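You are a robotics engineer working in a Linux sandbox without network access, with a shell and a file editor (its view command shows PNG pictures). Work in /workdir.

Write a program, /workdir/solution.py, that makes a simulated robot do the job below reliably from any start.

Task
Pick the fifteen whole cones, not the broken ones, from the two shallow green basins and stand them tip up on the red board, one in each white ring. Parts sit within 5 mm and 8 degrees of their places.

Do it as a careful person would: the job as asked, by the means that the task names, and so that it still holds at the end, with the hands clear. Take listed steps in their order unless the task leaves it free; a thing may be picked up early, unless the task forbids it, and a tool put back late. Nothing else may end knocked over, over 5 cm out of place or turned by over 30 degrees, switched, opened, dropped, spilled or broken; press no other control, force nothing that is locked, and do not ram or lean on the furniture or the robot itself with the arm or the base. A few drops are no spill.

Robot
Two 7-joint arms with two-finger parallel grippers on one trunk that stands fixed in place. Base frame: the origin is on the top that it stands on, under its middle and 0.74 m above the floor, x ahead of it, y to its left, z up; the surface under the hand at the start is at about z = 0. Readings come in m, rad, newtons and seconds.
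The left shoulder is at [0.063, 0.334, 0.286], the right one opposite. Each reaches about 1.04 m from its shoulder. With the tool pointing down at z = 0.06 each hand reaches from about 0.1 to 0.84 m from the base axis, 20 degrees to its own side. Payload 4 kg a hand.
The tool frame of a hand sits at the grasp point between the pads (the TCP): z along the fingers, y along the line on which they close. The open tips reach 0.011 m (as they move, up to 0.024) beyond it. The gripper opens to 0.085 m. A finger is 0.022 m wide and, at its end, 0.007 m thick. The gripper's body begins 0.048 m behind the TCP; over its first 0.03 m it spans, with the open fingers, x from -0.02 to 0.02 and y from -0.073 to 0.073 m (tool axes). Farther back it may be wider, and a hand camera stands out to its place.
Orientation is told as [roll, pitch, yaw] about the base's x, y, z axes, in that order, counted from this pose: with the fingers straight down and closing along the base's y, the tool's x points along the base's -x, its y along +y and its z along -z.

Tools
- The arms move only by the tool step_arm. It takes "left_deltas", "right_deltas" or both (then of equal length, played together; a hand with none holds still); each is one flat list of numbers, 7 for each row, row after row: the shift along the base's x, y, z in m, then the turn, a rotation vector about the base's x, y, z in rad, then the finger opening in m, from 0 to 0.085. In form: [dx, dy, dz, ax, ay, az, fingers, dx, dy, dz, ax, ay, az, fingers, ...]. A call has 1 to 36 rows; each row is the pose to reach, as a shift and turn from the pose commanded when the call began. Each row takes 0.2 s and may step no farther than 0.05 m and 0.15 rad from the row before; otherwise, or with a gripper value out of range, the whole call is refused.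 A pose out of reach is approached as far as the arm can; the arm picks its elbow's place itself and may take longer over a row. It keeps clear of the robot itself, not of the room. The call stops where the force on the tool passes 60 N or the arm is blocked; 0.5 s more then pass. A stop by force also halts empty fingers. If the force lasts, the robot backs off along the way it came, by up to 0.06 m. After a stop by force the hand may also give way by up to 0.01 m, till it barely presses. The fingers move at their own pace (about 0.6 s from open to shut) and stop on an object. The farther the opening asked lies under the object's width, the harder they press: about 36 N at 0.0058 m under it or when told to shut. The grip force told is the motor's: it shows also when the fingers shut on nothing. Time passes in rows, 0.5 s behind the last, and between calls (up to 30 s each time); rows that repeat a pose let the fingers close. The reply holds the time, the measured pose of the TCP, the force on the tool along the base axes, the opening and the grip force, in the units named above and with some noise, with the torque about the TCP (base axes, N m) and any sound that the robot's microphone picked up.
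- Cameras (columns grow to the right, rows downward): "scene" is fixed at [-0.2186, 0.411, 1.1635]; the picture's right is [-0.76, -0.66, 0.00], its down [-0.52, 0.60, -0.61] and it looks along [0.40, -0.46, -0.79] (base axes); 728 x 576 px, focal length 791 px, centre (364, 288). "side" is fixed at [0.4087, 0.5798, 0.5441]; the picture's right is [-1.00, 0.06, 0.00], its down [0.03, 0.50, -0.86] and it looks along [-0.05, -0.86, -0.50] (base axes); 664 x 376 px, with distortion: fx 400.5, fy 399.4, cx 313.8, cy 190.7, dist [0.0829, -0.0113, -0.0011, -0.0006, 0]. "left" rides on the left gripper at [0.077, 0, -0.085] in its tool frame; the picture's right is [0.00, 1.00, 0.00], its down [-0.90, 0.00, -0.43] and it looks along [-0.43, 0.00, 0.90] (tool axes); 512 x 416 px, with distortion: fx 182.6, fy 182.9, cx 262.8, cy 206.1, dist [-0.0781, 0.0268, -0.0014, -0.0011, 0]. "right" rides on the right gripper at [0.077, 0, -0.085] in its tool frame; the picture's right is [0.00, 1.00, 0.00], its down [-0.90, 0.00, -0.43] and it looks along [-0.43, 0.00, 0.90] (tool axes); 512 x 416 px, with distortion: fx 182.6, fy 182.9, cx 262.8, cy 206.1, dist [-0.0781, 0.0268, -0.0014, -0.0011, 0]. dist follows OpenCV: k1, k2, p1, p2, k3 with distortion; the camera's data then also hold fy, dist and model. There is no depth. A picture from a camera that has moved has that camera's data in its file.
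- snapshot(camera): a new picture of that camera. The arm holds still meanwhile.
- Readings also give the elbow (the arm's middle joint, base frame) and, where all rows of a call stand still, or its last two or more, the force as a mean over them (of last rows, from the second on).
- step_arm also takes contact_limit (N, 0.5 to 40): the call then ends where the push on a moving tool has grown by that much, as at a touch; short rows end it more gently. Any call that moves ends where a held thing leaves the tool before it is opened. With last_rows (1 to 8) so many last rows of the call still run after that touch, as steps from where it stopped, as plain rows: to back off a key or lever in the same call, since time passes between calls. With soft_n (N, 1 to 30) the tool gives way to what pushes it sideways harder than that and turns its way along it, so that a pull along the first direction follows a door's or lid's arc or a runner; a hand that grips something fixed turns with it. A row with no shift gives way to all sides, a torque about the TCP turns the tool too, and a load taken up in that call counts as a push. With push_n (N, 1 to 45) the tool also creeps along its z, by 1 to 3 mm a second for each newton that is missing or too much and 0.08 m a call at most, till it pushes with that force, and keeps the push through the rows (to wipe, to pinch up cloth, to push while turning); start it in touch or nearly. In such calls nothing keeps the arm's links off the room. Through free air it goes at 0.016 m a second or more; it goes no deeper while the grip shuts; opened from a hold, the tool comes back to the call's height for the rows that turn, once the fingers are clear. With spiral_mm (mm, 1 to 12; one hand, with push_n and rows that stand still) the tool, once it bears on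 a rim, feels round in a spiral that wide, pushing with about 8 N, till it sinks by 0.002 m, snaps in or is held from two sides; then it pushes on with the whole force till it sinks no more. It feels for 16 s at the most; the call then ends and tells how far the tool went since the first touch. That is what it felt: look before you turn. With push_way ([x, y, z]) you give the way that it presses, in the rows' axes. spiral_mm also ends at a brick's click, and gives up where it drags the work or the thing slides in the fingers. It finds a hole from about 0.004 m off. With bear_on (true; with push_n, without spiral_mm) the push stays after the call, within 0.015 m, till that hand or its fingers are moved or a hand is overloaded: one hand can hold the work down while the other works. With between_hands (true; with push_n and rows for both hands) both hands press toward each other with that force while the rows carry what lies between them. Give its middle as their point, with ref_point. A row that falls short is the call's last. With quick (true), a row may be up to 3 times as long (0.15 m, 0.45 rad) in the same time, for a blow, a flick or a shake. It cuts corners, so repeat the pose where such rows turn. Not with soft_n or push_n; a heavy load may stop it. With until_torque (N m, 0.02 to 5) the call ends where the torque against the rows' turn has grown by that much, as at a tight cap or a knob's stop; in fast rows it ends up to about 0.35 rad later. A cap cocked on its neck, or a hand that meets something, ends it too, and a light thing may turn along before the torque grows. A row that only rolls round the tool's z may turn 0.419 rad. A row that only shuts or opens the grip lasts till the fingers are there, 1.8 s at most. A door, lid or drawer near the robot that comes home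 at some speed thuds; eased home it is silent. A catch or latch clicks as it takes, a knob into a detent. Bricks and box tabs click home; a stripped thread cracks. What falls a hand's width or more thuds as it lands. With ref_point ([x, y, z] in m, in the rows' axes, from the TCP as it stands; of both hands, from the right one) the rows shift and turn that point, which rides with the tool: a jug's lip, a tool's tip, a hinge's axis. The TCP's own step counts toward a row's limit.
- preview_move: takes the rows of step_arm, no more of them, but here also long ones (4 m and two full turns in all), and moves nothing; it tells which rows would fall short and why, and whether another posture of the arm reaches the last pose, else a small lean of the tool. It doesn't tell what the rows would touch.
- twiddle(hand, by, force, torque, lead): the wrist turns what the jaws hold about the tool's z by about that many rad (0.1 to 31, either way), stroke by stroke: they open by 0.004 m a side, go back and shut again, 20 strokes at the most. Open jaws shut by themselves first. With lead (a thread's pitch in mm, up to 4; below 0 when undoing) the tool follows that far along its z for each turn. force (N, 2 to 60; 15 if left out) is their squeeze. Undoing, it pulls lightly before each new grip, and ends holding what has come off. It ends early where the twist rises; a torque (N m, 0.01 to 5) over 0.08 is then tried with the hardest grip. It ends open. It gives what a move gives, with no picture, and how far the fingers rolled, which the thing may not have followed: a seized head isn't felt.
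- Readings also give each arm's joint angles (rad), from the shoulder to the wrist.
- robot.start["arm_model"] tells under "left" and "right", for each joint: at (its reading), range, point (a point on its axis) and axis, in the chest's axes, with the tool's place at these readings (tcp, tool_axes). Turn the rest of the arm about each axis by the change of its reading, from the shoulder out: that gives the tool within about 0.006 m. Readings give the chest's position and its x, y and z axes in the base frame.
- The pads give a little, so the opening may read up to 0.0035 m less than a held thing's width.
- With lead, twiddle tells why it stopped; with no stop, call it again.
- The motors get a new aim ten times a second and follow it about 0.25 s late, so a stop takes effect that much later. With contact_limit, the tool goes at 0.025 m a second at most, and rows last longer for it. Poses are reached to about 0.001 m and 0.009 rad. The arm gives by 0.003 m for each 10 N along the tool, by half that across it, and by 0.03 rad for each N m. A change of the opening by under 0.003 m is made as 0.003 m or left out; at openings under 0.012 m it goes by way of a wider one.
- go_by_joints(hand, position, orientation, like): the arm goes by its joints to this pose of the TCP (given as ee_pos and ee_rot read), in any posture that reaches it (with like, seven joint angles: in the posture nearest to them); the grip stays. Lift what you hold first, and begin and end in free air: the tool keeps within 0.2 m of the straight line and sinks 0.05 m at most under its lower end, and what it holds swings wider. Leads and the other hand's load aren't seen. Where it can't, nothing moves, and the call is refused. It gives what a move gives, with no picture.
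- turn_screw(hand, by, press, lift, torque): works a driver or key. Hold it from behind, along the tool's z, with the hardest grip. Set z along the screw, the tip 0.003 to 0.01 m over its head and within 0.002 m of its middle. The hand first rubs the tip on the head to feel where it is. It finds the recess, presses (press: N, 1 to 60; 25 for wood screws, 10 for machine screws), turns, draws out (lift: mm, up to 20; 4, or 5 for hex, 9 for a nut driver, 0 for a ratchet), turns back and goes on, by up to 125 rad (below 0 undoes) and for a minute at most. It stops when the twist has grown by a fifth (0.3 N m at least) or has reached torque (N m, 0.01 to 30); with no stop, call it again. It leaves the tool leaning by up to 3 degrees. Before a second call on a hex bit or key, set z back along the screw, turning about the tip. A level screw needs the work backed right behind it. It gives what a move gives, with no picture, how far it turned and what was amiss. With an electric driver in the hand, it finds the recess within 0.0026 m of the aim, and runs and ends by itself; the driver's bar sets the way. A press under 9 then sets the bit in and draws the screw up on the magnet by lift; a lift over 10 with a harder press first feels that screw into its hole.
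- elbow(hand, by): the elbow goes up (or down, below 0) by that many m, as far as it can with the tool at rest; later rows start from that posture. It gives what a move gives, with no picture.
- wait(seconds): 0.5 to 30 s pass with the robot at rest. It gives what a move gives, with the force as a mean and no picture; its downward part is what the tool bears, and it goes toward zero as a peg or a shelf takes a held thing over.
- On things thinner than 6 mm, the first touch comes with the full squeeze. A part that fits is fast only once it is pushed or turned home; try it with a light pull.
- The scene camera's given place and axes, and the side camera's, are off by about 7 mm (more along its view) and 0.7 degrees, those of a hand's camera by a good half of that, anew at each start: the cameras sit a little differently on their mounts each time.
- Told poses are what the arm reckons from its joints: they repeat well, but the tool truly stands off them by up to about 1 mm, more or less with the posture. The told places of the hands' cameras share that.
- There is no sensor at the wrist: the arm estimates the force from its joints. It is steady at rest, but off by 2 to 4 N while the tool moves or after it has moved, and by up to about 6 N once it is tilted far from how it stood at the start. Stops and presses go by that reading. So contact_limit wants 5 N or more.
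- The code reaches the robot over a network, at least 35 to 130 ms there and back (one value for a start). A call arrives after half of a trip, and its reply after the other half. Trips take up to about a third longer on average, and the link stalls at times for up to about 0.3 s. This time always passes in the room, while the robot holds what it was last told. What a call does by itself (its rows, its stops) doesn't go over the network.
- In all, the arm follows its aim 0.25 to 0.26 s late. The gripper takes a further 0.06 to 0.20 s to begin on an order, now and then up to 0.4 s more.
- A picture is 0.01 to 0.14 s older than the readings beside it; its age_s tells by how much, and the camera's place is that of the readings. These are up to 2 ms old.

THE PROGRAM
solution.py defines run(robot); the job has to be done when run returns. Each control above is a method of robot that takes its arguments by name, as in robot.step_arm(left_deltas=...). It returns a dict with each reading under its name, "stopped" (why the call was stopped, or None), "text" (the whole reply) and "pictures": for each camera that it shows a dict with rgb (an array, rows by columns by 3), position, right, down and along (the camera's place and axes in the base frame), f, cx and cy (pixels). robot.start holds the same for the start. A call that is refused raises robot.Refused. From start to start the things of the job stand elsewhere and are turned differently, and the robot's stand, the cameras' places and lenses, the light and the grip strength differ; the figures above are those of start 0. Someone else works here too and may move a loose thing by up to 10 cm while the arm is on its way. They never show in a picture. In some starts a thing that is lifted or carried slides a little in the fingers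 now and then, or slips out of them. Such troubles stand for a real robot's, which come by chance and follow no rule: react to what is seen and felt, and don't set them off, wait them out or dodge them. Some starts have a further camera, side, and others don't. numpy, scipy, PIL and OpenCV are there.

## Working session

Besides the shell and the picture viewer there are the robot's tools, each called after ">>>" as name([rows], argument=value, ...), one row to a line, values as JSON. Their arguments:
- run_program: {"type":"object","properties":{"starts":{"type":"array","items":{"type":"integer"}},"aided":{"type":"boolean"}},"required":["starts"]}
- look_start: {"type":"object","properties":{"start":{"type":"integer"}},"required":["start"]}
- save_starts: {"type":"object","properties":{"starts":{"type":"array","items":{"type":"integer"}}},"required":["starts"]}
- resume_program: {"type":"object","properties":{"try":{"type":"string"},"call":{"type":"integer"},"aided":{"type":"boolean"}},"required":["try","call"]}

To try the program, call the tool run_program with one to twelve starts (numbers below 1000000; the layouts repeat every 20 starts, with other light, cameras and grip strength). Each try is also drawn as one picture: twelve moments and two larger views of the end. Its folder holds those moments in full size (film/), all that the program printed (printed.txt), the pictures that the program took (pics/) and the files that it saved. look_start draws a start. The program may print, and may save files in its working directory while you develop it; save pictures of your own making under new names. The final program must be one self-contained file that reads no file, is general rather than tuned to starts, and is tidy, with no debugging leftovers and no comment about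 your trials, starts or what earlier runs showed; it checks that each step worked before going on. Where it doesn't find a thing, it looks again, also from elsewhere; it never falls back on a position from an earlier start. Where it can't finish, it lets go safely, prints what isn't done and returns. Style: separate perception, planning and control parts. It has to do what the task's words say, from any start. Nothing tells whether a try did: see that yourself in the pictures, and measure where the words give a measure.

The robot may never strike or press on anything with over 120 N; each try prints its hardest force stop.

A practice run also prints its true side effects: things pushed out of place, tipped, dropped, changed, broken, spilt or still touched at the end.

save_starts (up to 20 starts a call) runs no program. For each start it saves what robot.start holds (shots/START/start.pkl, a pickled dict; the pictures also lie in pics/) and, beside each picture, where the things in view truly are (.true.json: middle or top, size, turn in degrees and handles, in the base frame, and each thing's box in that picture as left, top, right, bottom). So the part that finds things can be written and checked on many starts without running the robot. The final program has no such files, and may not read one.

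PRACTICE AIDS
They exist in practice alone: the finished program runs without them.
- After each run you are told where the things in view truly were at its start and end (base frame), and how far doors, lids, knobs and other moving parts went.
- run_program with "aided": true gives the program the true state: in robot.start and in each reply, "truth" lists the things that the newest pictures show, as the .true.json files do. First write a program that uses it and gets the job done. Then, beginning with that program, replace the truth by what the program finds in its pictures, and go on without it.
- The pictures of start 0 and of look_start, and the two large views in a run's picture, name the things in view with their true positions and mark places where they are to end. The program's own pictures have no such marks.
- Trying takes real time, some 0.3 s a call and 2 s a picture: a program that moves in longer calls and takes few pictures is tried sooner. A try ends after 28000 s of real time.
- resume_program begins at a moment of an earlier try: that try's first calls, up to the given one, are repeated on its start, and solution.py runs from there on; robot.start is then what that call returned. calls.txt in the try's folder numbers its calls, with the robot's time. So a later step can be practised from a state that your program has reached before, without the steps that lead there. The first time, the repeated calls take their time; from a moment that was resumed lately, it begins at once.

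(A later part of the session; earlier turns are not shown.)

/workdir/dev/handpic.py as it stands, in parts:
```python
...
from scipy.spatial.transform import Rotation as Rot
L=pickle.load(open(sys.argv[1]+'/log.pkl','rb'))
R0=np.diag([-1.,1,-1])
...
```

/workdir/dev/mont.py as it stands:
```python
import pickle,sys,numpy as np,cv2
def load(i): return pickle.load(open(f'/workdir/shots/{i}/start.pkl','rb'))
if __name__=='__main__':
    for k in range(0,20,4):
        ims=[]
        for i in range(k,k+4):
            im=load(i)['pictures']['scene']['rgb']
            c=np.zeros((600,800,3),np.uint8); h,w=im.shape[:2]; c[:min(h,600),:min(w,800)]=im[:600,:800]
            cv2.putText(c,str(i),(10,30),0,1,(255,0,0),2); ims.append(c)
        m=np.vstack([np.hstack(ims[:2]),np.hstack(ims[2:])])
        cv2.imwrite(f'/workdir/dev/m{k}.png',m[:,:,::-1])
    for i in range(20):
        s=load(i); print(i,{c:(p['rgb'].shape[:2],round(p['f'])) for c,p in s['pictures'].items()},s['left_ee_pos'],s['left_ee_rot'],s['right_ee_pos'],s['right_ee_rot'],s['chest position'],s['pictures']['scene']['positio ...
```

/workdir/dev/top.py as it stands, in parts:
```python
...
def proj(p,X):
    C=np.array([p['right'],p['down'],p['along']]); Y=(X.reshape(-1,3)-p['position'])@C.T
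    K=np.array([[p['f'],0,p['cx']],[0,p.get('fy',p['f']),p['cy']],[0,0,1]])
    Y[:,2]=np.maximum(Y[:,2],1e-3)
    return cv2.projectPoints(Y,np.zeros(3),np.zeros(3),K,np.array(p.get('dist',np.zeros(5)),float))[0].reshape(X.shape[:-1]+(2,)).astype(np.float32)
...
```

>>> run_program(starts=[0], aided=true)

```text
start 0: the program ran to its end; ended at 104 s after 106 calls; force stops 0; side effects: none; picture: runs/005_start0/film.png
truly, at the start (base frame, m): whole cone middle [0.245, 0.125, 0.01], turned -76.0 degrees; whole cone middle [0.224, 0.007, 0.01], turned -106.0 degrees; whole cone middle [0.292, 0.022, 0.01], turned 0.0 degrees; whole cone middle [0.304, -0.031, 0.01], turned 14.0 degrees; whole cone middle [0.304, 0.082, 0.01], turned 129.0 degrees; whole cone middle [0.307, 0.144, 0.01], turned -8.0 degrees; whole cone middle [0.361, 0.096, 0.01], turned -90.0 degrees; whole cone middle [0.364, 0.02, 0.01], turned 50.0 degrees; whole cone middle [0.209, -0.531, 0.01], turned -24.0 degrees; whole cone middle [0.192, -0.585, 0.01], turned -176.0 degrees; whole cone middle [0.269, -0.66, 0.01], turned 75.0 degrees; whole cone middle [0.267, -0.582, 0.01], turned 100.0 degrees; whole cone middle [0.347, -0.582, 0.01], turned 166.0 degrees; whole cone middle [0.263, -0.503, 0.01], turned -72.0 degrees; whole cone middle [0.323, -0.641, 0.01], turned 98.0 degrees; broken cone middle [0.317, -0.517, 0.012], turned 87.0 degrees
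truly, at the end (base frame, m): whole cone middle [0.244, 0.126, 0.011], turned -86.0 degrees; whole cone middle [0.224, 0.009, 0.011], turned -129.0 degrees; whole cone middle [0.291, 0.022, 0.011], turned 43.0 degrees; whole cone middle [0.302, -0.03, 0.011], turned 45.0 degrees; whole cone middle [0.304, -0.345, 0.033], turned -75.0 degrees; whole cone middle [0.305, 0.145, 0.011], turned 33.0 degrees; whole cone middle [0.385, -0.323, 0.018], turned -90.0 degrees; whole cone middle [0.344, -0.18, 0.033], turned -90.0 degrees; whole cone middle [0.209, -0.531, 0.01], turned -24.0 degrees; whole cone middle [0.269, -0.66, 0.01], turned 75.0 degrees; whole cone middle [0.267, -0.582, 0.01], turned 100.0 degrees; whole cone middle [0.347, -0.582, 0.01], turned 166.0 degrees; whole cone middle [0.263, -0.503, 0.01], turned -72.0 degrees; whole cone middle [0.323, -0.641, 0.01], turned 98.0 degrees; ring board middle [0.345, -0.26, 0.006], turned -90.0 degrees; cone leaflet middle [0.659, -0.295, 0.133], turned -95.0 degrees
, 1.278, -2.325] 0.0 28.3 [-1.2, 1.0, 0.6]
    down2 whole cone [0.385, -0.323, 0.018] -90.0 99 in tool [  -0.2 -142.9   29.5]
89.2 right None [ 0.1  0.  -0.2] [ 0.002  0.002 -0.002] [1.283, 1.148, 1.496, 2.169, -1.251, 1.281, -2.32] 0.026 0.1 [-0.4, 0.2, 0.2]
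90.3 right None [ 0.2 -0.4 -0.2] [ 0.002  0.002 -0.002] [1.333, 1.038, 1.632, 2.112, -1.079, 1.354, -2.403] 0.026 0.1 [0.2, 0.2, 0.7]
    up2 whole cone [0.385, -0.323, 0.018] -90.0 99 in tool [  -0.3 -142.8   92.3]
92.0 right None [-0.5  0.4  0.3] [ 0.     0.002 -0.002] [0.946, 0.909, 1.628, 2.344, -1.03, 1.164, -1.84] 0.0288 0.0 [-0.2, 1.1, 0.5]
    pre2 whole cone [0.344, -0.34, 0.033] -90.0 0 in tool [ 0.4 -0.4 67.1]
93.2 right None [-0.2 -0.2  0. ] [ 0.     0.004 -0.002] [0.843, 1.019, 1.435, 2.402, -1.26, 1.087, -1.7] 0.0288 0.0 [0.0, 0.2, 0.8]
94.9 right None [-0.2 -0.1  0. ] [ 0.     0.004 -0.002] [0.843, 1.019, 1.435, 2.402, -1.26, 1.087, -1.7] 0.0176 35.5 [-0.2, 0.2, 0.8]
    closed2 whole cone [0.344, -0.34, 0.033] -90.0 0 in tool [0.8 0.1 6.8]
96.1 right None [0.  0.4 0.8] [ 0.    -0.002 -0.   ] [0.93, 0.922, 1.597, 2.358, -1.066, 1.145, -1.817] 0.0176 35.6 [-0.7, 0.2, 0.0]
    lift2 whole cone [0.344, -0.34, 0.083] -90.0 0 in tool [ 1.  -0.4  7.6]
97.9 right None [-0.3  0.4 -0.3] [ 0.  0. -0.] [1.414, 1.04, 1.621, 2.248, -1.115, 1.283, -2.36] 0.0176 35.9 [-0.3, -0.2, 0.7]
    over2 whole cone [0.344, -0.179, 0.082] -90.0 0 in tool [0.7 0.6 7.5]
99.1 right None [ 0.1 -0.2 -0.2] [ 0.    -0.002 -0.   ] [1.363, 1.115, 1.503, 2.288, -1.258, 1.229, -2.286] 0.0176 36.1 [0.9, 0.2, 1.6]
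100.2 right stopped in row 2 (right hand): the force on the tool changed by as much as was asked; the commanded pose now lies on the row's line, as far along as the tool got [-0.2 -0.5  4.1] [-0.002 -0.    -0.   ] [1.358, 1.124, 1.489, 2.29, -1.271, 1.223, -2.281] 0.0176 36.1 [-1.7, -0.3, 1.3]
    down2 whole cone [0.344, -0.18, 0.033] -90.0 0 in tool [0.8 0.5 6.9]
101.6 right None [ 0.1  0.  -0.1] [-0.002 -0.    -0.   ] [1.358, 1.124, 1.489, 2.29, -1.272, 1.223, -2.281] 0.026 0.2 [-1.3, -0.1, 0.6]
102.8 right None [ 0.2  0.1 -0.4] [ 0.    -0.002 -0.   ] [1.424, 1.014, 1.639, 2.236, -1.08, 1.285, -2.382] 0.026 0.1 [-0.3, 0.0, 0.9]
    up2 whole cone [0.344, -0.18, 0.033] -90.0 0 in tool [ 1.3 -0.1 66.4]
104.3 right None [0.3 0.3 0. ] [ 0.    -0.004  0.   ] [1.215, 0.826, 1.756, 2.011, -0.824, 1.4, -2.339] 0.0853 0.0 [-0.9, 0.4, -0.6]
    board whole cone [0.385, -0.323, 0.018] -90.0 99 in tool [ 16.  -63.3 181.9]
```

```bash
cd /workdir; cat runs/005_start0/printed.txt | cut -c1-200
```

```text
4.7 left None [-0.4 -0.2  0.2] [ 0.    -0.002  0.001] [-1.283, 0.593, -1.944, 1.744, 0.55, 1.628, 2.447] 0.0853 0.0 [-0.6, -1.2, -0.5]
7.1 right None [-0.4  0.  -0.2] [-0.003  0.     0.   ] [0.86, 0.272, 0.817, 2.002, -0.239, 0.963, -3.065] 0.0853 0.2 [0.1, -0.8, 0.1]
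    board whole cone [0.304, -0.031, 0.01] 14.0 99 in tool [ 95.6 229.6 189.1]
10.0 right None [-0.5  0.3 -0.2] [-0.002 -0.002  0.002] [1.569, 1.344, 2.037, 1.536, -1.332, 2.032, -3.061] 0.0853 0.0 [-0.8, 0.4, 1.2]
    basin whole cone [0.361, 0.096, 0.01] -90.0 99 in tool [ -1.2  36.1 189.7]
13.2 right None [-0.4  0.6 -0.1] [-0.002 -0.     0.003] [1.632, 1.143, 1.56, 1.529, -1.141, 1.58, -1.67] 0.0316 0.1 [-0.1, -0.2, 0.9]
15.0 right None [-0.2  0.1  0.4] [-0.001 -0.     0.   ] [1.445, 1.044, 1.311, 2.108, -1.777, 1.484, -0.902] 0.0316 0.0 [0.4, 1.1, 0.9]
    pregrasp whole cone [0.361, 0.096, 0.01] -90.0 99 in tool [51.7 -0.2 76.2]
16.3 right None [-0.2  0.4 -0.1] [-0.001 -0.     0.   ] [1.405, 1.166, 1.218, 2.122, -1.911, 1.497, -0.819] 0.0316 0.1 [0.8, 0.4, 1.1]
17.7 right None [-0.3  0.1  0.1] [-0.003 -0.     0.   ] [1.393, 1.194, 1.189, 2.122, -1.946, 1.494, -0.796] 0.0316 0.1 [0.9, 0.0, 0.3]
    around whole cone [0.361, 0.096, 0.01] -90.0 99 in tool [ 8.4 -0.3 20.8]
19.3 right None [-0.3  0.1 -0. ] [-0.003 -0.     0.   ] [1.393, 1.194, 1.187, 2.122, -1.946, 1.494, -0.796] 0.0144 35.4 [0.7, 0.1, 0.2]
    closed whole cone [0.361, 0.096, 0.01] -87.0 99 in tool [ 8.4 -0.3 20.7]
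20.5 right None [-0.2 -0.1  0.5] [-0.002 -0.     0.   ] [1.454, 1.026, 1.335, 2.103, -1.752, 1.489, -0.922] 0.0144 35.6 [-0.6, 0.7, 0.0]
    lifted whole cone [0.361, 0.096, 0.091] -87.0 99 in tool [ 7.9 -0.2 20.4]
22.5 right None [-0.1  0.   0.2] [-0.002  0.001  0.003] [1.497, 1.011, 1.707, 2.136, -1.021, 1.382, -0.944] 0.0144 35.8 [-1.1, -0.4, 0.8]
24.9 right None [-0.1 -0.6 -0. ] [0.001 0.    0.   ] [1.503, 1.719, 1.634, 1.944, -0.696, 1.257, -1.251] 0.0144 36.0 [0.8, 2.5, 0.9]
    over whole cone [0.385, -0.34, 0.093] -90.0 162 in tool [ 8.  -0.1 20.2]
    over whole cone [0.385, -0.34, 0.093] -90.0 162 in tool [ 8.  -0.1 20.2]
26.1 right None [-0.1 -0.3 -0. ] [ 0.002 -0.001 -0.   ] [1.51, 1.796, 1.534, 1.915, -0.782, 1.241, -1.328] 0.0144 36.2 [0.5, 0.4, 2.0]
    near whole cone [0.385, -0.34, 0.039] -90.0 162 in tool [ 8.2 -0.1 20.4]
27.2 right None [-0.4 -0.1  0.2] [0.002 0.    0.   ] [1.511, 1.817, 1.538, 1.911, -0.801, 1.251, -1.325] 0.0144 36.1 [0.8, 1.1, 1.6]
    down whole cone [0.385, -0.34, 0.033] -90.0 162 in tool [ 8.1 -0.4 20.7]
28.8 right None [-0.4 -0.1  0.1] [ 0.002 -0.    -0.002] [1.511, 1.817, 1.538, 1.911, -0.801, 1.251, -1.325] 0.0264 0.1 [0.9, 1.1, 1.6]
    open whole cone [0.385, -0.323, 0.019] -86.0 99 in tool [-12.3  -0.4  12.6]
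30.0 right None [-0.4 -0.2 -0.1] [ 0.004 -0.001 -0.   ] [1.499, 1.686, 1.669, 1.95, -0.663, 1.262, -1.229] 0.0264 0.0 [0.6, 0.5, 0.5]
    up whole cone [0.385, -0.323, 0.019] -86.0 99 in tool [-82.   -0.3  51.5]
32.5 right None [-0.5  0.2  0.3] [-0.003 -0.002  0.   ] [1.503, 1.014, 1.712, 2.14, -1.025, 1.382, -0.944] 0.0324 0.0 [-1.1, -0.2, 0.8]
34.5 right None [-0.4  0.6 -0.1] [-0.006 -0.    -0.002] [1.625, 1.237, 1.768, 1.747, -1.201, 1.693, -2.093] 0.0324 0.0 [-0.7, 0.6, 0.9]
36.2 right None [ 0.  -0.6 -0.1] [ 0.    -0.002 -0.001] [1.74, 1.344, 1.738, 2.468, -1.963, 1.534, -1.494] 0.0324 0.0 [-0.8, 1.4, 1.0]
    pregrasp whole cone [0.364, 0.02, 0.01] 51.0 99 in tool [51.1  0.6 76.1]
37.4 right None [-0.1 -0.8 -0.3] [ 0.    -0.002 -0.001] [1.712, 1.482, 1.578, 2.489, -2.173, 1.564, -1.47] 0.0324 0.0 [-1.1, 1.3, 0.8]
38.8 right None [-0.1 -0.1  0.1] [-0.001 -0.001  0.001] [1.71, 1.515, 1.531, 2.485, -2.231, 1.562, -1.468] 0.0324 0.0 [-2.5, 0.6, 0.0]
    around whole cone [0.364, 0.02, 0.01] 51.0 99 in tool [ 8.3  0.  21. ]
40.8 right None [-0.1 -0.   0.1] [ 0.001 -0.002  0.002] [1.71, 1.515, 1.531, 2.485, -2.231, 1.562, -1.468] 0.0149 18.9 [-2.5, 0.5, 0.0]
    closed whole cone [0.364, 0.02, 0.01] 52.0 99 in tool [ 8.4 -0.  20.9]
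42.0 right None [-0.5 -0.4 -0.1] [ 0.001 -0.001  0.   ] [1.747, 1.316, 1.765, 2.459, -1.927, 1.525, -1.501] 0.0149 18.9 [-2.6, 0.7, 0.6]
    lifted whole cone [0.364, 0.02, 0.09] 52.0 99 in tool [ 7.8 -0.1 21.1]
44.2 right None [ 0.  -0.3  0.8] [0.001 0.002 0.   ] [1.464, 1.182, 1.862, 2.14, -1.091, 1.592, -0.833] 0.0149 18.4 [-0.6, -0.4, 1.3]
46.5 right None [ 0.  -0.5  0.4] [-0.003 -0.     0.   ] [1.585, 1.869, 1.772, 2.042, -0.792, 1.393, -1.103] 0.0149 19.1 [-0.1, 1.6, 0.7]
    over whole cone [0.345, -0.34, 0.093] -90.0 1 in tool [ 7.6  0.  20.5]
    over whole cone [0.345, -0.34, 0.093] -90.0 1 in tool [ 7.6  0.  20.5]
47.9 right None [-0.5  0.1 -0.1] [-0.001 -0.     0.   ] [1.613, 1.888, 1.599, 2.012, -0.853, 1.33, -1.244] 0.0149 18.8 [0.4, 0.6, 1.2]
    near whole cone [0.344, -0.34, 0.039] -90.0 1 in tool [ 8.4  0.5 20.7]
48.9 right None [-0.8 -0.1 -0.2] [-0.003 -0.     0.   ] [1.616, 1.899, 1.587, 2.007, -0.862, 1.33, -1.255] 0.0149 18.8 [0.1, 0.9, 2.0]
    down whole cone [0.344, -0.34, 0.033] -90.0 0 in tool [ 8.3  0.2 20.5]
50.5 right None [-0.8 -0.1 -0.3] [-0.001 -0.     0.   ] [1.616, 1.899, 1.587, 2.007, -0.862, 1.33, -1.255] 0.0256 0.0 [0.4, 1.2, 1.4]
    open whole cone [0.344, -0.34, 0.033] -90.0 0 in tool [ 8.5  0.2 20.5]
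51.7 right None [-0.6  0.2 -0.2] [-0.001  0.    -0.002] [1.588, 1.763, 1.737, 2.047, -0.709, 1.325, -1.147] 0.0256 0.1 [1.0, 1.2, 0.5]
    up whole cone [0.344, -0.34, 0.033] -90.0 0 in tool [-61.5   0.4  59.5]
54.1 right None [-0.3  0.7 -0.2] [-0.002  0.002  0.003] [1.485, 1.101, 1.787, 2.138, -1.061, 1.489, -0.887] 0.0316 0.1 [-0.9, 0.7, -0.1]
56.1 right None [-0.5  0.1 -0.7] [0.002 0.001 0.006] [1.777, 1.159, 1.646, 1.681, -1.155, 1.595, -0.962] 0.0316 0.0 [-0.8, -0.2, 0.1]
57.8 right None [-0.  -0.1  0.6] [-0.001  0.004  0.001] [1.325, 1.072, 1.234, 1.864, -1.466, 1.728, -0.485] 0.0316 0.0 [1.5, 1.0, -0.1]
    pregrasp whole cone [0.304, 0.082, 0.011] 129.0 99 in tool [53.6 -0.4 73.7]
59.0 right None [ 0.1 -0.1  0.4] [-0.002  0.002  0.   ] [1.297, 1.175, 1.162, 1.876, -1.555, 1.691, -0.414] 0.0316 0.0 [1.3, 1.2, -0.1]
60.4 right None [-0.4  0.4 -0.2] [-0.002  0.002  0.   ] [1.288, 1.201, 1.136, 1.876, -1.58, 1.676, -0.396] 0.0316 0.1 [1.9, 0.7, 0.1]
    around whole cone [0.304, 0.082, 0.011] 129.0 99 in tool [10.4 -0.1 17.6]
62.1 right None [0.1 0.2 1.7] [0.    0.002 0.001] [1.286, 1.197, 1.138, 1.878, -1.578, 1.677, -0.394] 0.0144 35.8 [2.5, 1.4, 3.8]
    closed whole cone [0.303, 0.084, 0.011] 70.0 99 in tool [ 9.5 -0.3 20.7]
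63.3 right None [-0.2 -0.6  0.3] [-0.002  0.002  0.001] [1.33, 1.054, 1.248, 1.861, -1.449, 1.735, -0.499] 0.0116 36.1 [1.9, 1.1, -0.6]
    lifted whole cone [0.301, 0.085, 0.087] 70.0 99 in tool [ 9.1 -0.2 24.3]
65.5 right None [-0.8 -0.3 -0.1] [0.004 0.002 0.003] [1.485, 1.093, 1.782, 2.142, -1.059, 1.48, -0.883] 0.0116 36.3 [-0.8, 0.2, 0.8]
69.0 right None [-0.5  0.2  1. ] [0.002 0.    0.003] [1.669, 1.485, 1.379, 2.135, -0.497, 1.068, -1.532] 0.0116 36.0 [1.1, 2.2, 0.2]
    over whole cone [0.305, -0.344, 0.09] -75.0 0 in tool [ 9.2 -0.4 24.5]
    over whole cone [0.305, -0.344, 0.09] -75.0 0 in tool [ 9.2 -0.4 24.5]
70.2 right None [-0.3 -0.4  0.1] [0.004 0.001 0.001] [1.655, 1.587, 1.272, 2.103, -0.618, 1.042, -1.569] 0.0116 35.3 [1.4, 1.3, 1.1]
    near whole cone [0.304, -0.345, 0.035] -75.0 0 in tool [ 9.3  0.7 24.9]
71.4 right stopped in row 2 (right hand): the force on the tool changed by as much as was asked; the commanded pose now lies on the row's line, as far along as the tool got [-0.8 -0.6  3.5] [-0.003 -0
    down whole cone [0.304, -0.345, 0.033] -75.0 0 in tool [ 9.6  0.2 24.5]
72.8 right None [0.  0.1 0. ] [-0.003 -0.002 -0.   ] [1.656, 1.595, 1.267, 2.098, -0.62, 1.044, -1.578] 0.0264 0.1 [1.2, 1.2, 1.5]
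    open whole cone [0.304, -0.345, 0.033] -75.0 0 in tool [ 9.6  0.2 24.6]
74.0 right None [ 0.  -0.1  0.1] [0.004 0.003 0.001] [1.67, 1.45, 1.422, 2.14, -0.457, 1.08, -1.513] 0.0264 0.0 [1.1, 1.2, -0.2]
    up whole cone [0.304, -0.345, 0.033] -75.0 0 in tool [-56.9   0.8  62.3]
76.4 right None [-0.1  0.3 -0.4] [0.001 0.002 0.003] [1.478, 0.738, 1.433, 2.138, -0.86, 1.077, -1.155] 0.0324 0.1 [-1.0, 0.0, 1.2]
79.5 right None [-0.3  0.3  0.5] [-0.003 -0.004 -0.003] [0.923, 0.944, 1.616, 2.217, -1.028, 1.236, -1.929] 0.0284 0.0 [-0.5, -0.5, 1.1]
    pre2 whole cone [0.344, -0.34, 0.033] -90.0 0 in tool [41.  -0.2 78.1]
80.7 right None [ 0.2  0.  -0.2] [-0.005 -0.004 -0.002] [0.848, 1.051, 1.461, 2.274, -1.22, 1.159, -1.819] 0.0284 0.0 [-1.0, 0.5, 1.1]
82.3 right None [ 0.2  0.1 -0.2] [-0.005 -0.004 -0.002] [0.848, 1.051, 1.461, 2.276, -1.22, 1.159, -1.819] 0.0 29.3 [-1.0, 0.5, 1.0]
    closed2 whole cone [0.385, -0.323, 0.018] -90.0 99 in tool [ 0.4 17.1 32.5]
83.5 right None [-0.4  0.4  0.1] [-0.005 -0.004 -0.002] [0.911, 0.951, 1.581, 2.229, -1.054, 1.21, -1.916] 0.0 28.7 [-0.7, 1.0, 0.1]
    lift2 whole cone [0.344, -0.34, 0.033] -90.0 0 in tool [40.9 -0.1 67.7]
85.1 right None [ 0.2  0.4 -0.4] [-0.007 -0.003 -0.002] [1.337, 1.059, 1.616, 2.124, -1.105, 1.339, -2.398] 0.0 28.9 [-0.5, 0.0, 0.7]
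    over2 whole cone [0.385, -0.323, 0.018] -90.0 99 in tool [   0.2 -142.8   83.4]
86.3 right None [ 0.2 -0.5 -0.8] [-0.006 -0.003 -0.002] [1.295, 1.129, 1.51, 2.166, -1.225, 1.276, -2.339] 0.0 29.3 [-0.3, 0.5, 0.9]
87.4 right None [ 0.   0.1 -0.2] [-0.006 -0.003 -0.002] [1.292, 1.152, 1.499, 2.171, -1.253, 1.278, -2.325] 0.0 28.3 [-1.2, 1.0, 0.6]
    down2 whole cone [0.385, -0.323, 0.018] -90.0 99 in tool [  -0.2 -142.9   29.5]
89.2 right None [ 0.1  0.  -0.2] [ 0.002  0.002 -0.002] [1.283, 1.148, 1.496, 2.169, -1.251, 1.281, -2.32] 0.026 0.1 [-0.4, 0.2, 0.2]
90.3 right None [ 0.2 -0.4 -0.2] [ 0.002  0.002 -0.002] [1.333, 1.038, 1.632, 2.112, -1.079, 1.354, -2.403] 0.026 0.1 [0.2, 0.2, 0.7]
    up2 whole cone [0.385, -0.323, 0.018] -90.0 99 in tool [  -0.3 -142.8   92.3]
92.0 right None [-0.5  0.4  0.3] [ 0.     0.002 -0.002] [0.946, 0.909, 1.628, 2.344, -1.03, 1.164, -1.84] 0.0288 0.0 [-0.2, 1.1, 0.5]
    pre2 whole cone [0.344, -0.34, 0.033] -90.0 0 in tool [ 0.4 -0.4 67.1]
93.2 right None [-0.2 -0.2  0. ] [ 0.     0.004 -0.002] [0.843, 1.019, 1.435, 2.402, -1.26, 1.087, -1.7] 0.0288 0.0 [0.0, 0.2, 0.8]
94.9 right None [-0.2 -0.1  0. ] [ 0.     0.004 -0.002] [0.843, 1.019, 1.435, 2.402, -1.26, 1.087, -1.7] 0.0176 35.5 [-0.2, 0.2, 0.8]
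    closed2 whole cone [0.344, -0.34, 0.033] -90.0 0 in tool [0.8 0.1 6.8]
96.1 right None [0.  0.4 0.8] [ 0.    -0.002 -0.   ] [0.93, 0.922, 1.597, 2.358, -1.066, 1.145, -1.817] 0.0176 35.6 [-0.7, 0.2, 0.0]
    lift2 whole cone [0.344, -0.34, 0.083] -90.0 0 in tool [ 1.  -0.4  7.6]
97.9 right None [-0.3  0.4 -0.3] [ 0.  0. -0.] [1.414, 1.04, 1.621, 2.248, -1.115, 1.283, -2.36] 0.0176 35.9 [-0.3, -0.2, 0.7]
    over2 whole cone [0.344, -0.179, 0.082] -90.0 0 in tool [0.7 0.6 7.5]
99.1 right None [ 0.1 -0.2 -0.2] [ 0.    -0.002 -0.   ] [1.363, 1.115, 1.503, 2.288, -1.258, 1.229, -2.286] 0.0176 36.1 [0.9, 0.2, 1.6]
100.2 right stopped in row 2 (right hand): the force on the tool changed by as much as was asked; the commanded pose now lies on the row's line, as far along as the tool got [-0.2 -0.5  4.1] [-0.002 -
    down2 whole cone [0.344, -0.18, 0.033] -90.0 0 in tool [0.8 0.5 6.9]
101.6 right None [ 0.1  0.  -0.1] [-0.002 -0.    -0.   ] [1.358, 1.124, 1.489, 2.29, -1.272, 1.223, -2.281] 0.026 0.2 [-1.3, -0.1, 0.6]
102.8 right None [ 0.2  0.1 -0.4] [ 0.    -0.002 -0.   ] [1.424, 1.014, 1.639, 2.236, -1.08, 1.285, -2.382] 0.026 0.1 [-0.3, 0.0, 0.9]
    up2 whole cone [0.344, -0.18, 0.033] -90.0 0 in tool [ 1.3 -0.1 66.4]
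104.3 right None [0.3 0.3 0. ] [ 0.    -0.004  0.   ] [1.215, 0.826, 1.756, 2.011, -0.824, 1.4, -2.339] 0.0853 0.0 [-0.9, 0.4, -0.6]
    board whole cone [0.385, -0.323, 0.018] -90.0 99 in tool [ 16.  -63.3 181.9]
```

```bash
cd /workdir; cat > dev/sheet.py <<'E'
import pickle,numpy as np,cv2,sys
L=pickle.load(open(sys.argv[1]+'/log.pkl','rb'))
idx=[int(x) for x in sys.argv[2].split(',')]
ims=[]
for i in idx:
    c,tag,p=L[i][:3]; im=np.zeros((416,512,3),np.uint8); a=p['rgb'][:416,:512]; im[:a.shape[0],:a.shape[1]]=a
    cv2.putText(im,f'{i} {tag}',(5,20),0,.6,(255,255,0),2); ims.append(im)
while len(ims)%3: ims.append(0*ims[0])
cv2.imwrite('/workdir/dev/sheet.png',np.vstack([np.hstack(ims[i:i+3]) for i in range(0,len(ims),3)])[:,:,::-1])
print([(i,l[1]) for i,l in enumerate(L)])
E
python3 dev/sheet.py runs/005_start0 1,2,12,14,15,16,19,21,25
```

```text
[(0, 'board'), (1, 'basin'), (2, 'pregrasp'), (3, 'around'), (4, 'closed'), (5, 'lifted'), (6, 'over'), (7, 'over'), (8, 'near'), (9, 'down'), (10, 'open'), (11, 'up'), (12, 'pregrasp'), (13, 'around'), (14, 'closed'), (15, 'lifted'), (16, 'over'), (17, 'over'), (18, 'near'), (19, 'down'), (20, 'open'), (21, 'up'), (22, 'pregrasp'), (23, 'around'), (24, 'closed'), (25, 'lifted'), (26, 'over'), (27, 'over'), (28, 'near'), (29, 'down'), (30, 'open'), (31, 'up'), (32, 'pre2'), (33, 'closed2'), (34, 'lift2'), (35, 'over2'), (36, 'down2'), (37, 'up2'), (38, 'pre2'), (39, 'closed2'), (40, 'lift2'), (41, 'over2'), (42, 'down2'), (43, 'up2'), (44, 'board')]
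```

View /workdir/dev/sheet.png

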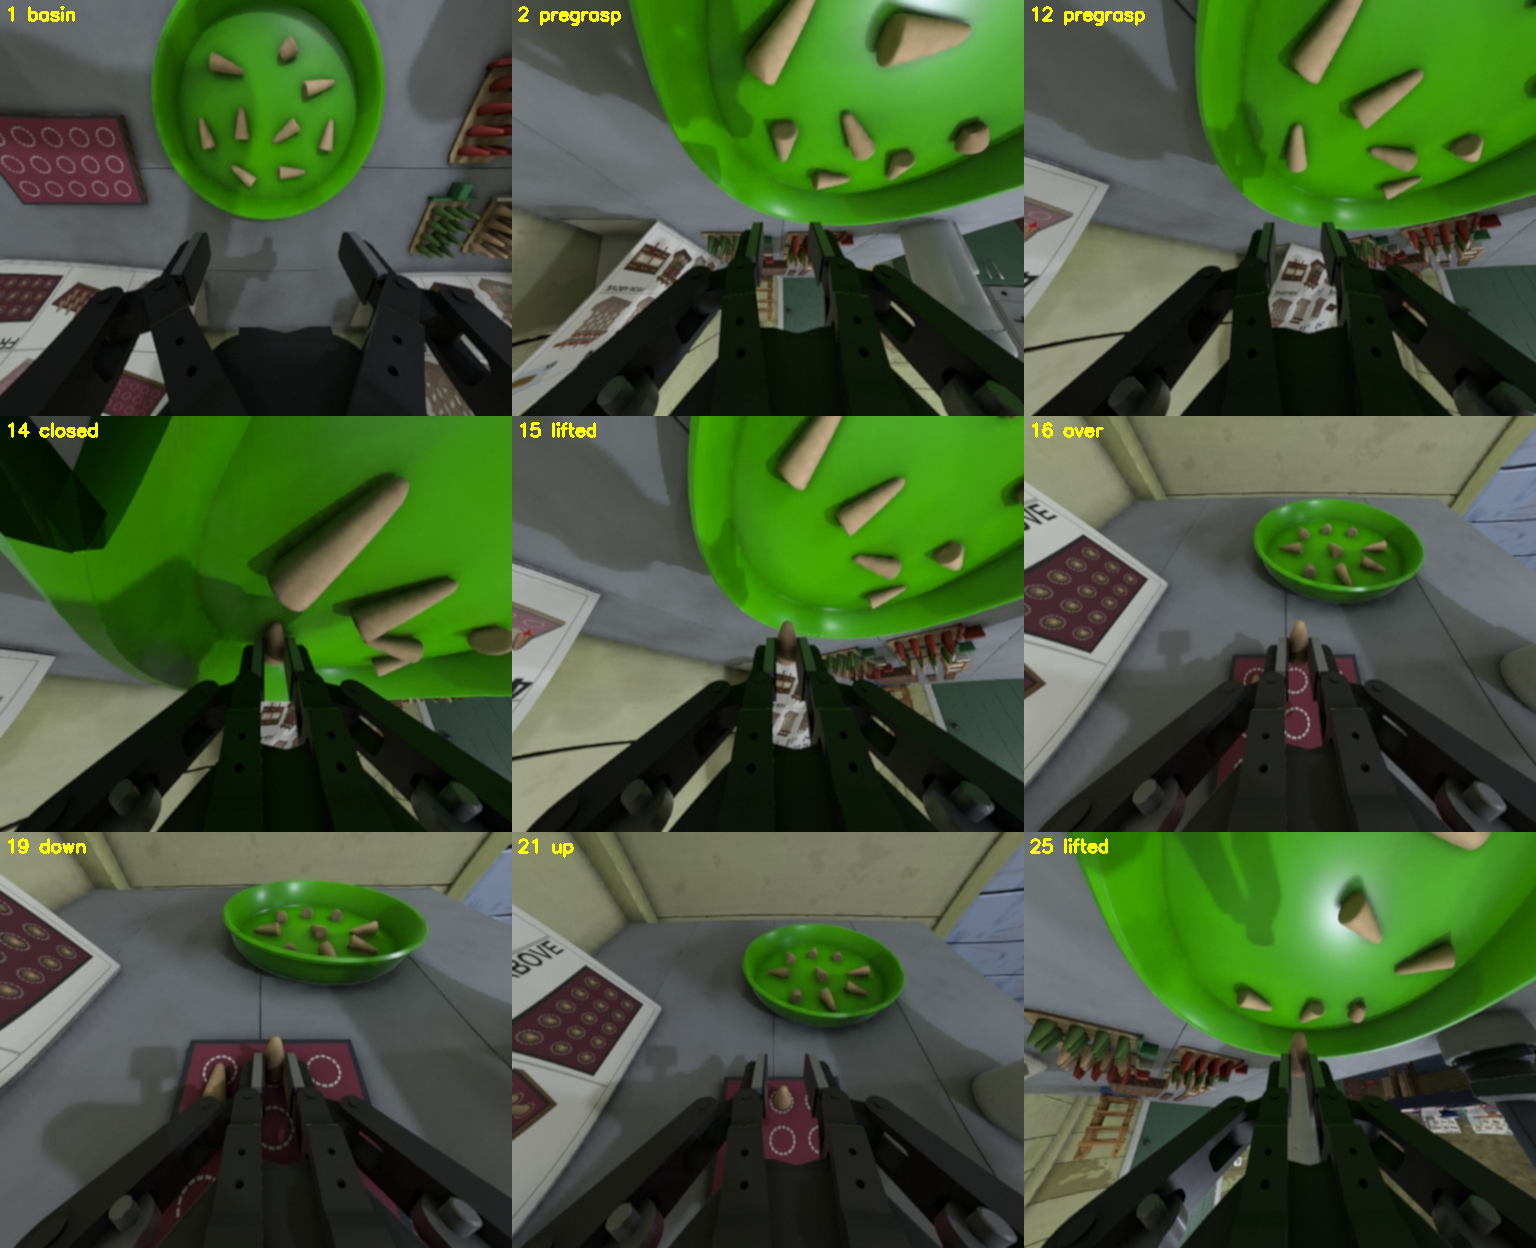

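```bash
cd /workdir; python3 - <<'E'
import pickle,numpy as np,cv2
L=pickle.load(open('runs/005_start0/log.pkl','rb'))
def crop(i,x,y,h=40,s=5):
    im=cv2.resize(L[i][2]['rgb'][y-h:y+h,x-h:x+h],None,fx=s,fy=s,interpolation=cv2.INTER_NEAREST); im=(255*(im/255.)**0.7).astype(np.uint8)
    cv2.putText(im,f'{i} {L[i][1]}',(5,20),0,.6,(255,255,0),2); return im
a=[crop(15,275,235),crop(16,275,235),crop(19,275,235),crop(21,272,255),
   crop(25,275,235),crop(26,275,235),crop(38,272,180),crop(39,275,235),
   crop(41,275,235),crop(43,272,180),crop(1,290,155),crop(44,320,130)]
cv2.imwrite('dev/sheet.png',np.vstack([np.hstack(a[i:i+4]) for i in (0,4,8)])[:,:,::-1])
E
```

```text
(no output)
```

View /workdir/dev/sheet.png

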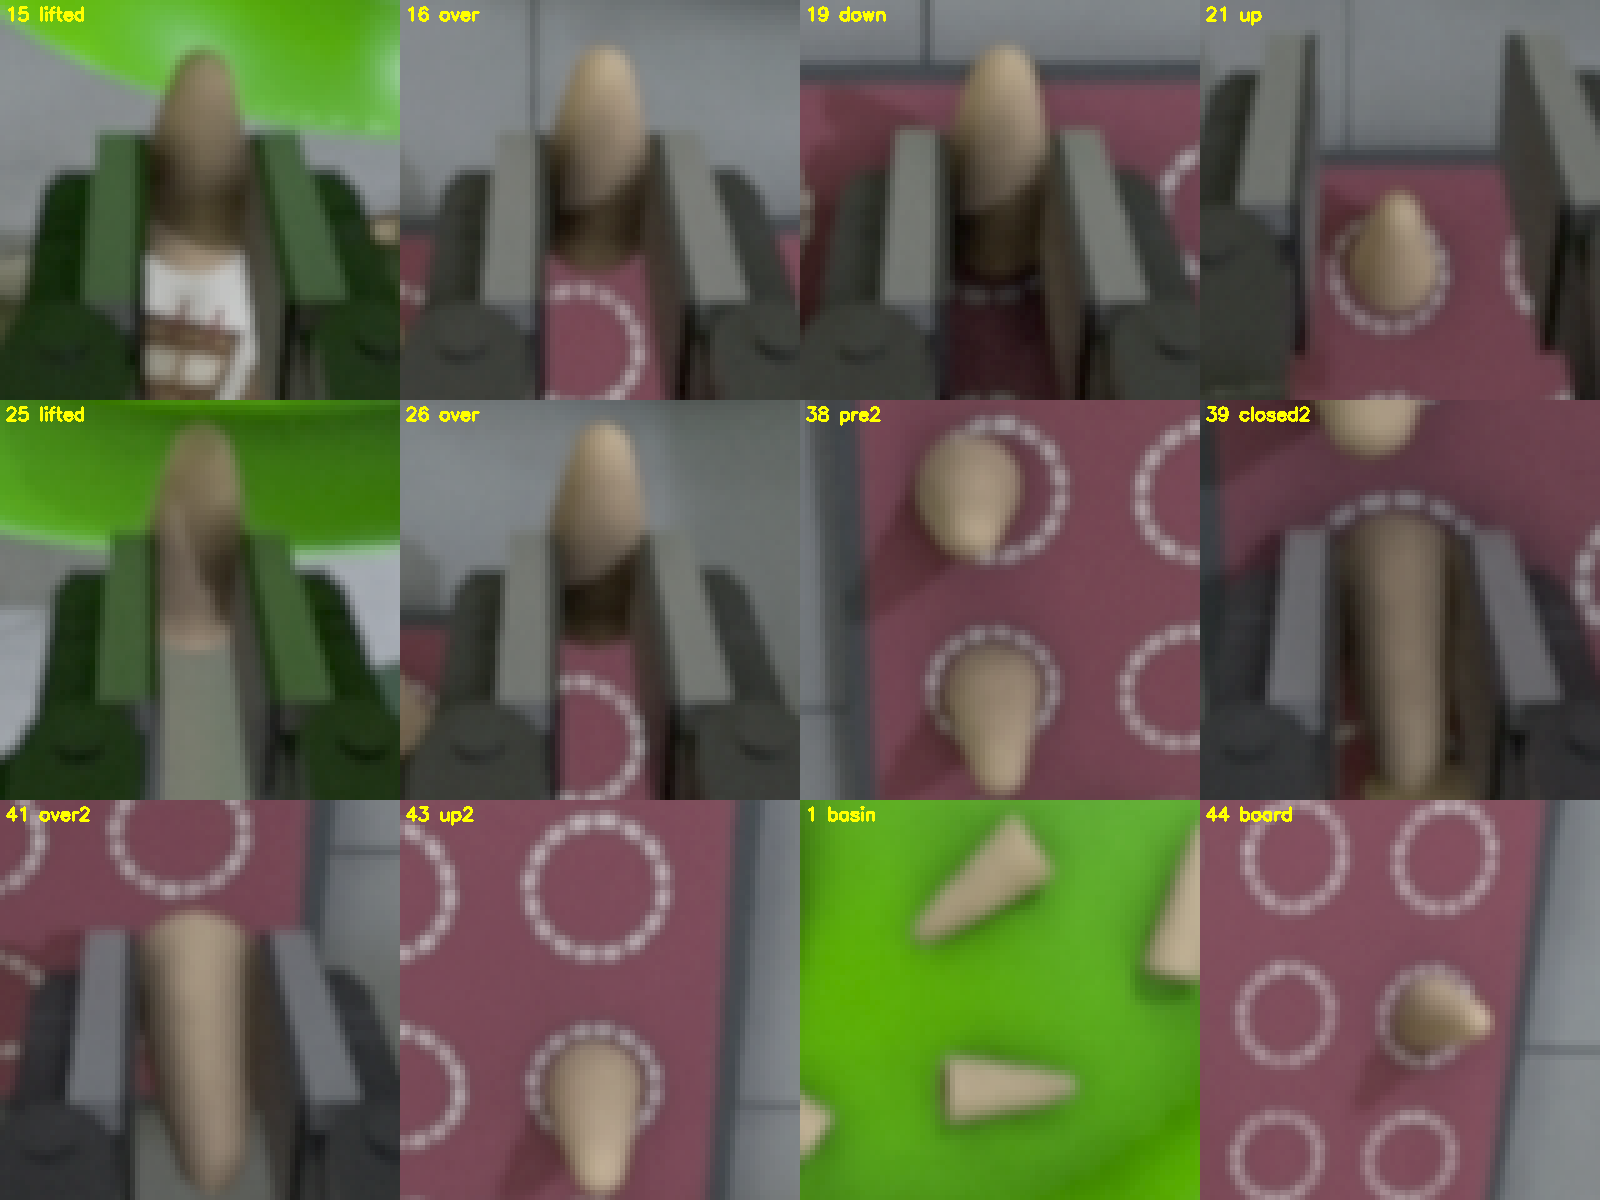

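```bash
cd /workdir/dev; cat > col.py <<'E'
import numpy as np,cv2,json,glob
from mont import load
from top import proj
ims=[]
for i in range(20):
    s=load(i)
    for c in('left','right'):
        im=s['pictures'][c]['rgb']; ims.append(im[:260])
m=np.vstack([np.hstack(ims[k:k+5]) for k in range(0,40,5)])
cv2.imwrite('hands.png',cv2.resize(m,None,fx=.7,fy=.7,interpolation=cv2.INTER_AREA)[:,:,::-1])
for i in range(20):
    s=load(i)
    for c in('scene','left','right'):
        p=s['pictures'][c]; im=p['rgb'].astype(float)
        th=[t for t in json.load(open(f'/workdir/shots/{i}/pics/000_{c}.true.json'))['things'] if t['name']=='whole cone' and 'box' in t]
        if len(th)<3: continue
        uv=proj(p,np.array([t['centre'] for t in th])+[0,0,0.002]).round().astype(int)
        bx=np.array([t['box'] for t in th]); uv=np.c_[(bx[:,0]+bx[:,2])//2,(bx[:,1]+bx[:,3])//2]
        col=im[uv[:,1],uv[:,0]]; S=col.sum(1)
        g=im[(im[...,1]>1.5*im[...,0])&(im[...,1]>60)]
        sat=(im.max(2)-im.min(2))/(im.sum(2)+1); gr=im[(sat<0.05)&(im.sum(2)>200)&(im.sum(2)<480)]; gm=np.median(gr,0)
        if c!='scene': print(i,c,'cone',np.median(col,0),'a',np.percentile((col[:,0]-col[:,1])/S,[10,50]).round(3),'b',np.percentile((col[:,1]-col[:,2])/S,[10,50]).round(3),'green',np.median(g,0),'grey',gm)
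E
python3 col.py | tail -n +21
```

```text
0 left cone [177.  158.5 115.5] a [0.03  0.041] b [0.078 0.093] green [ 84. 166.  59.] grey [108. 113. 113.]Traceback (most recent call last):
  File "/workdir/dev/col.py", line 19, in <module>
    col=im[uv[:,1],uv[:,0]]; S=col.sum(1)
        ~~^^^^^^^^^^^^^^^^^
IndexError: index 530 is out of bounds for axis 1 with size 512
```

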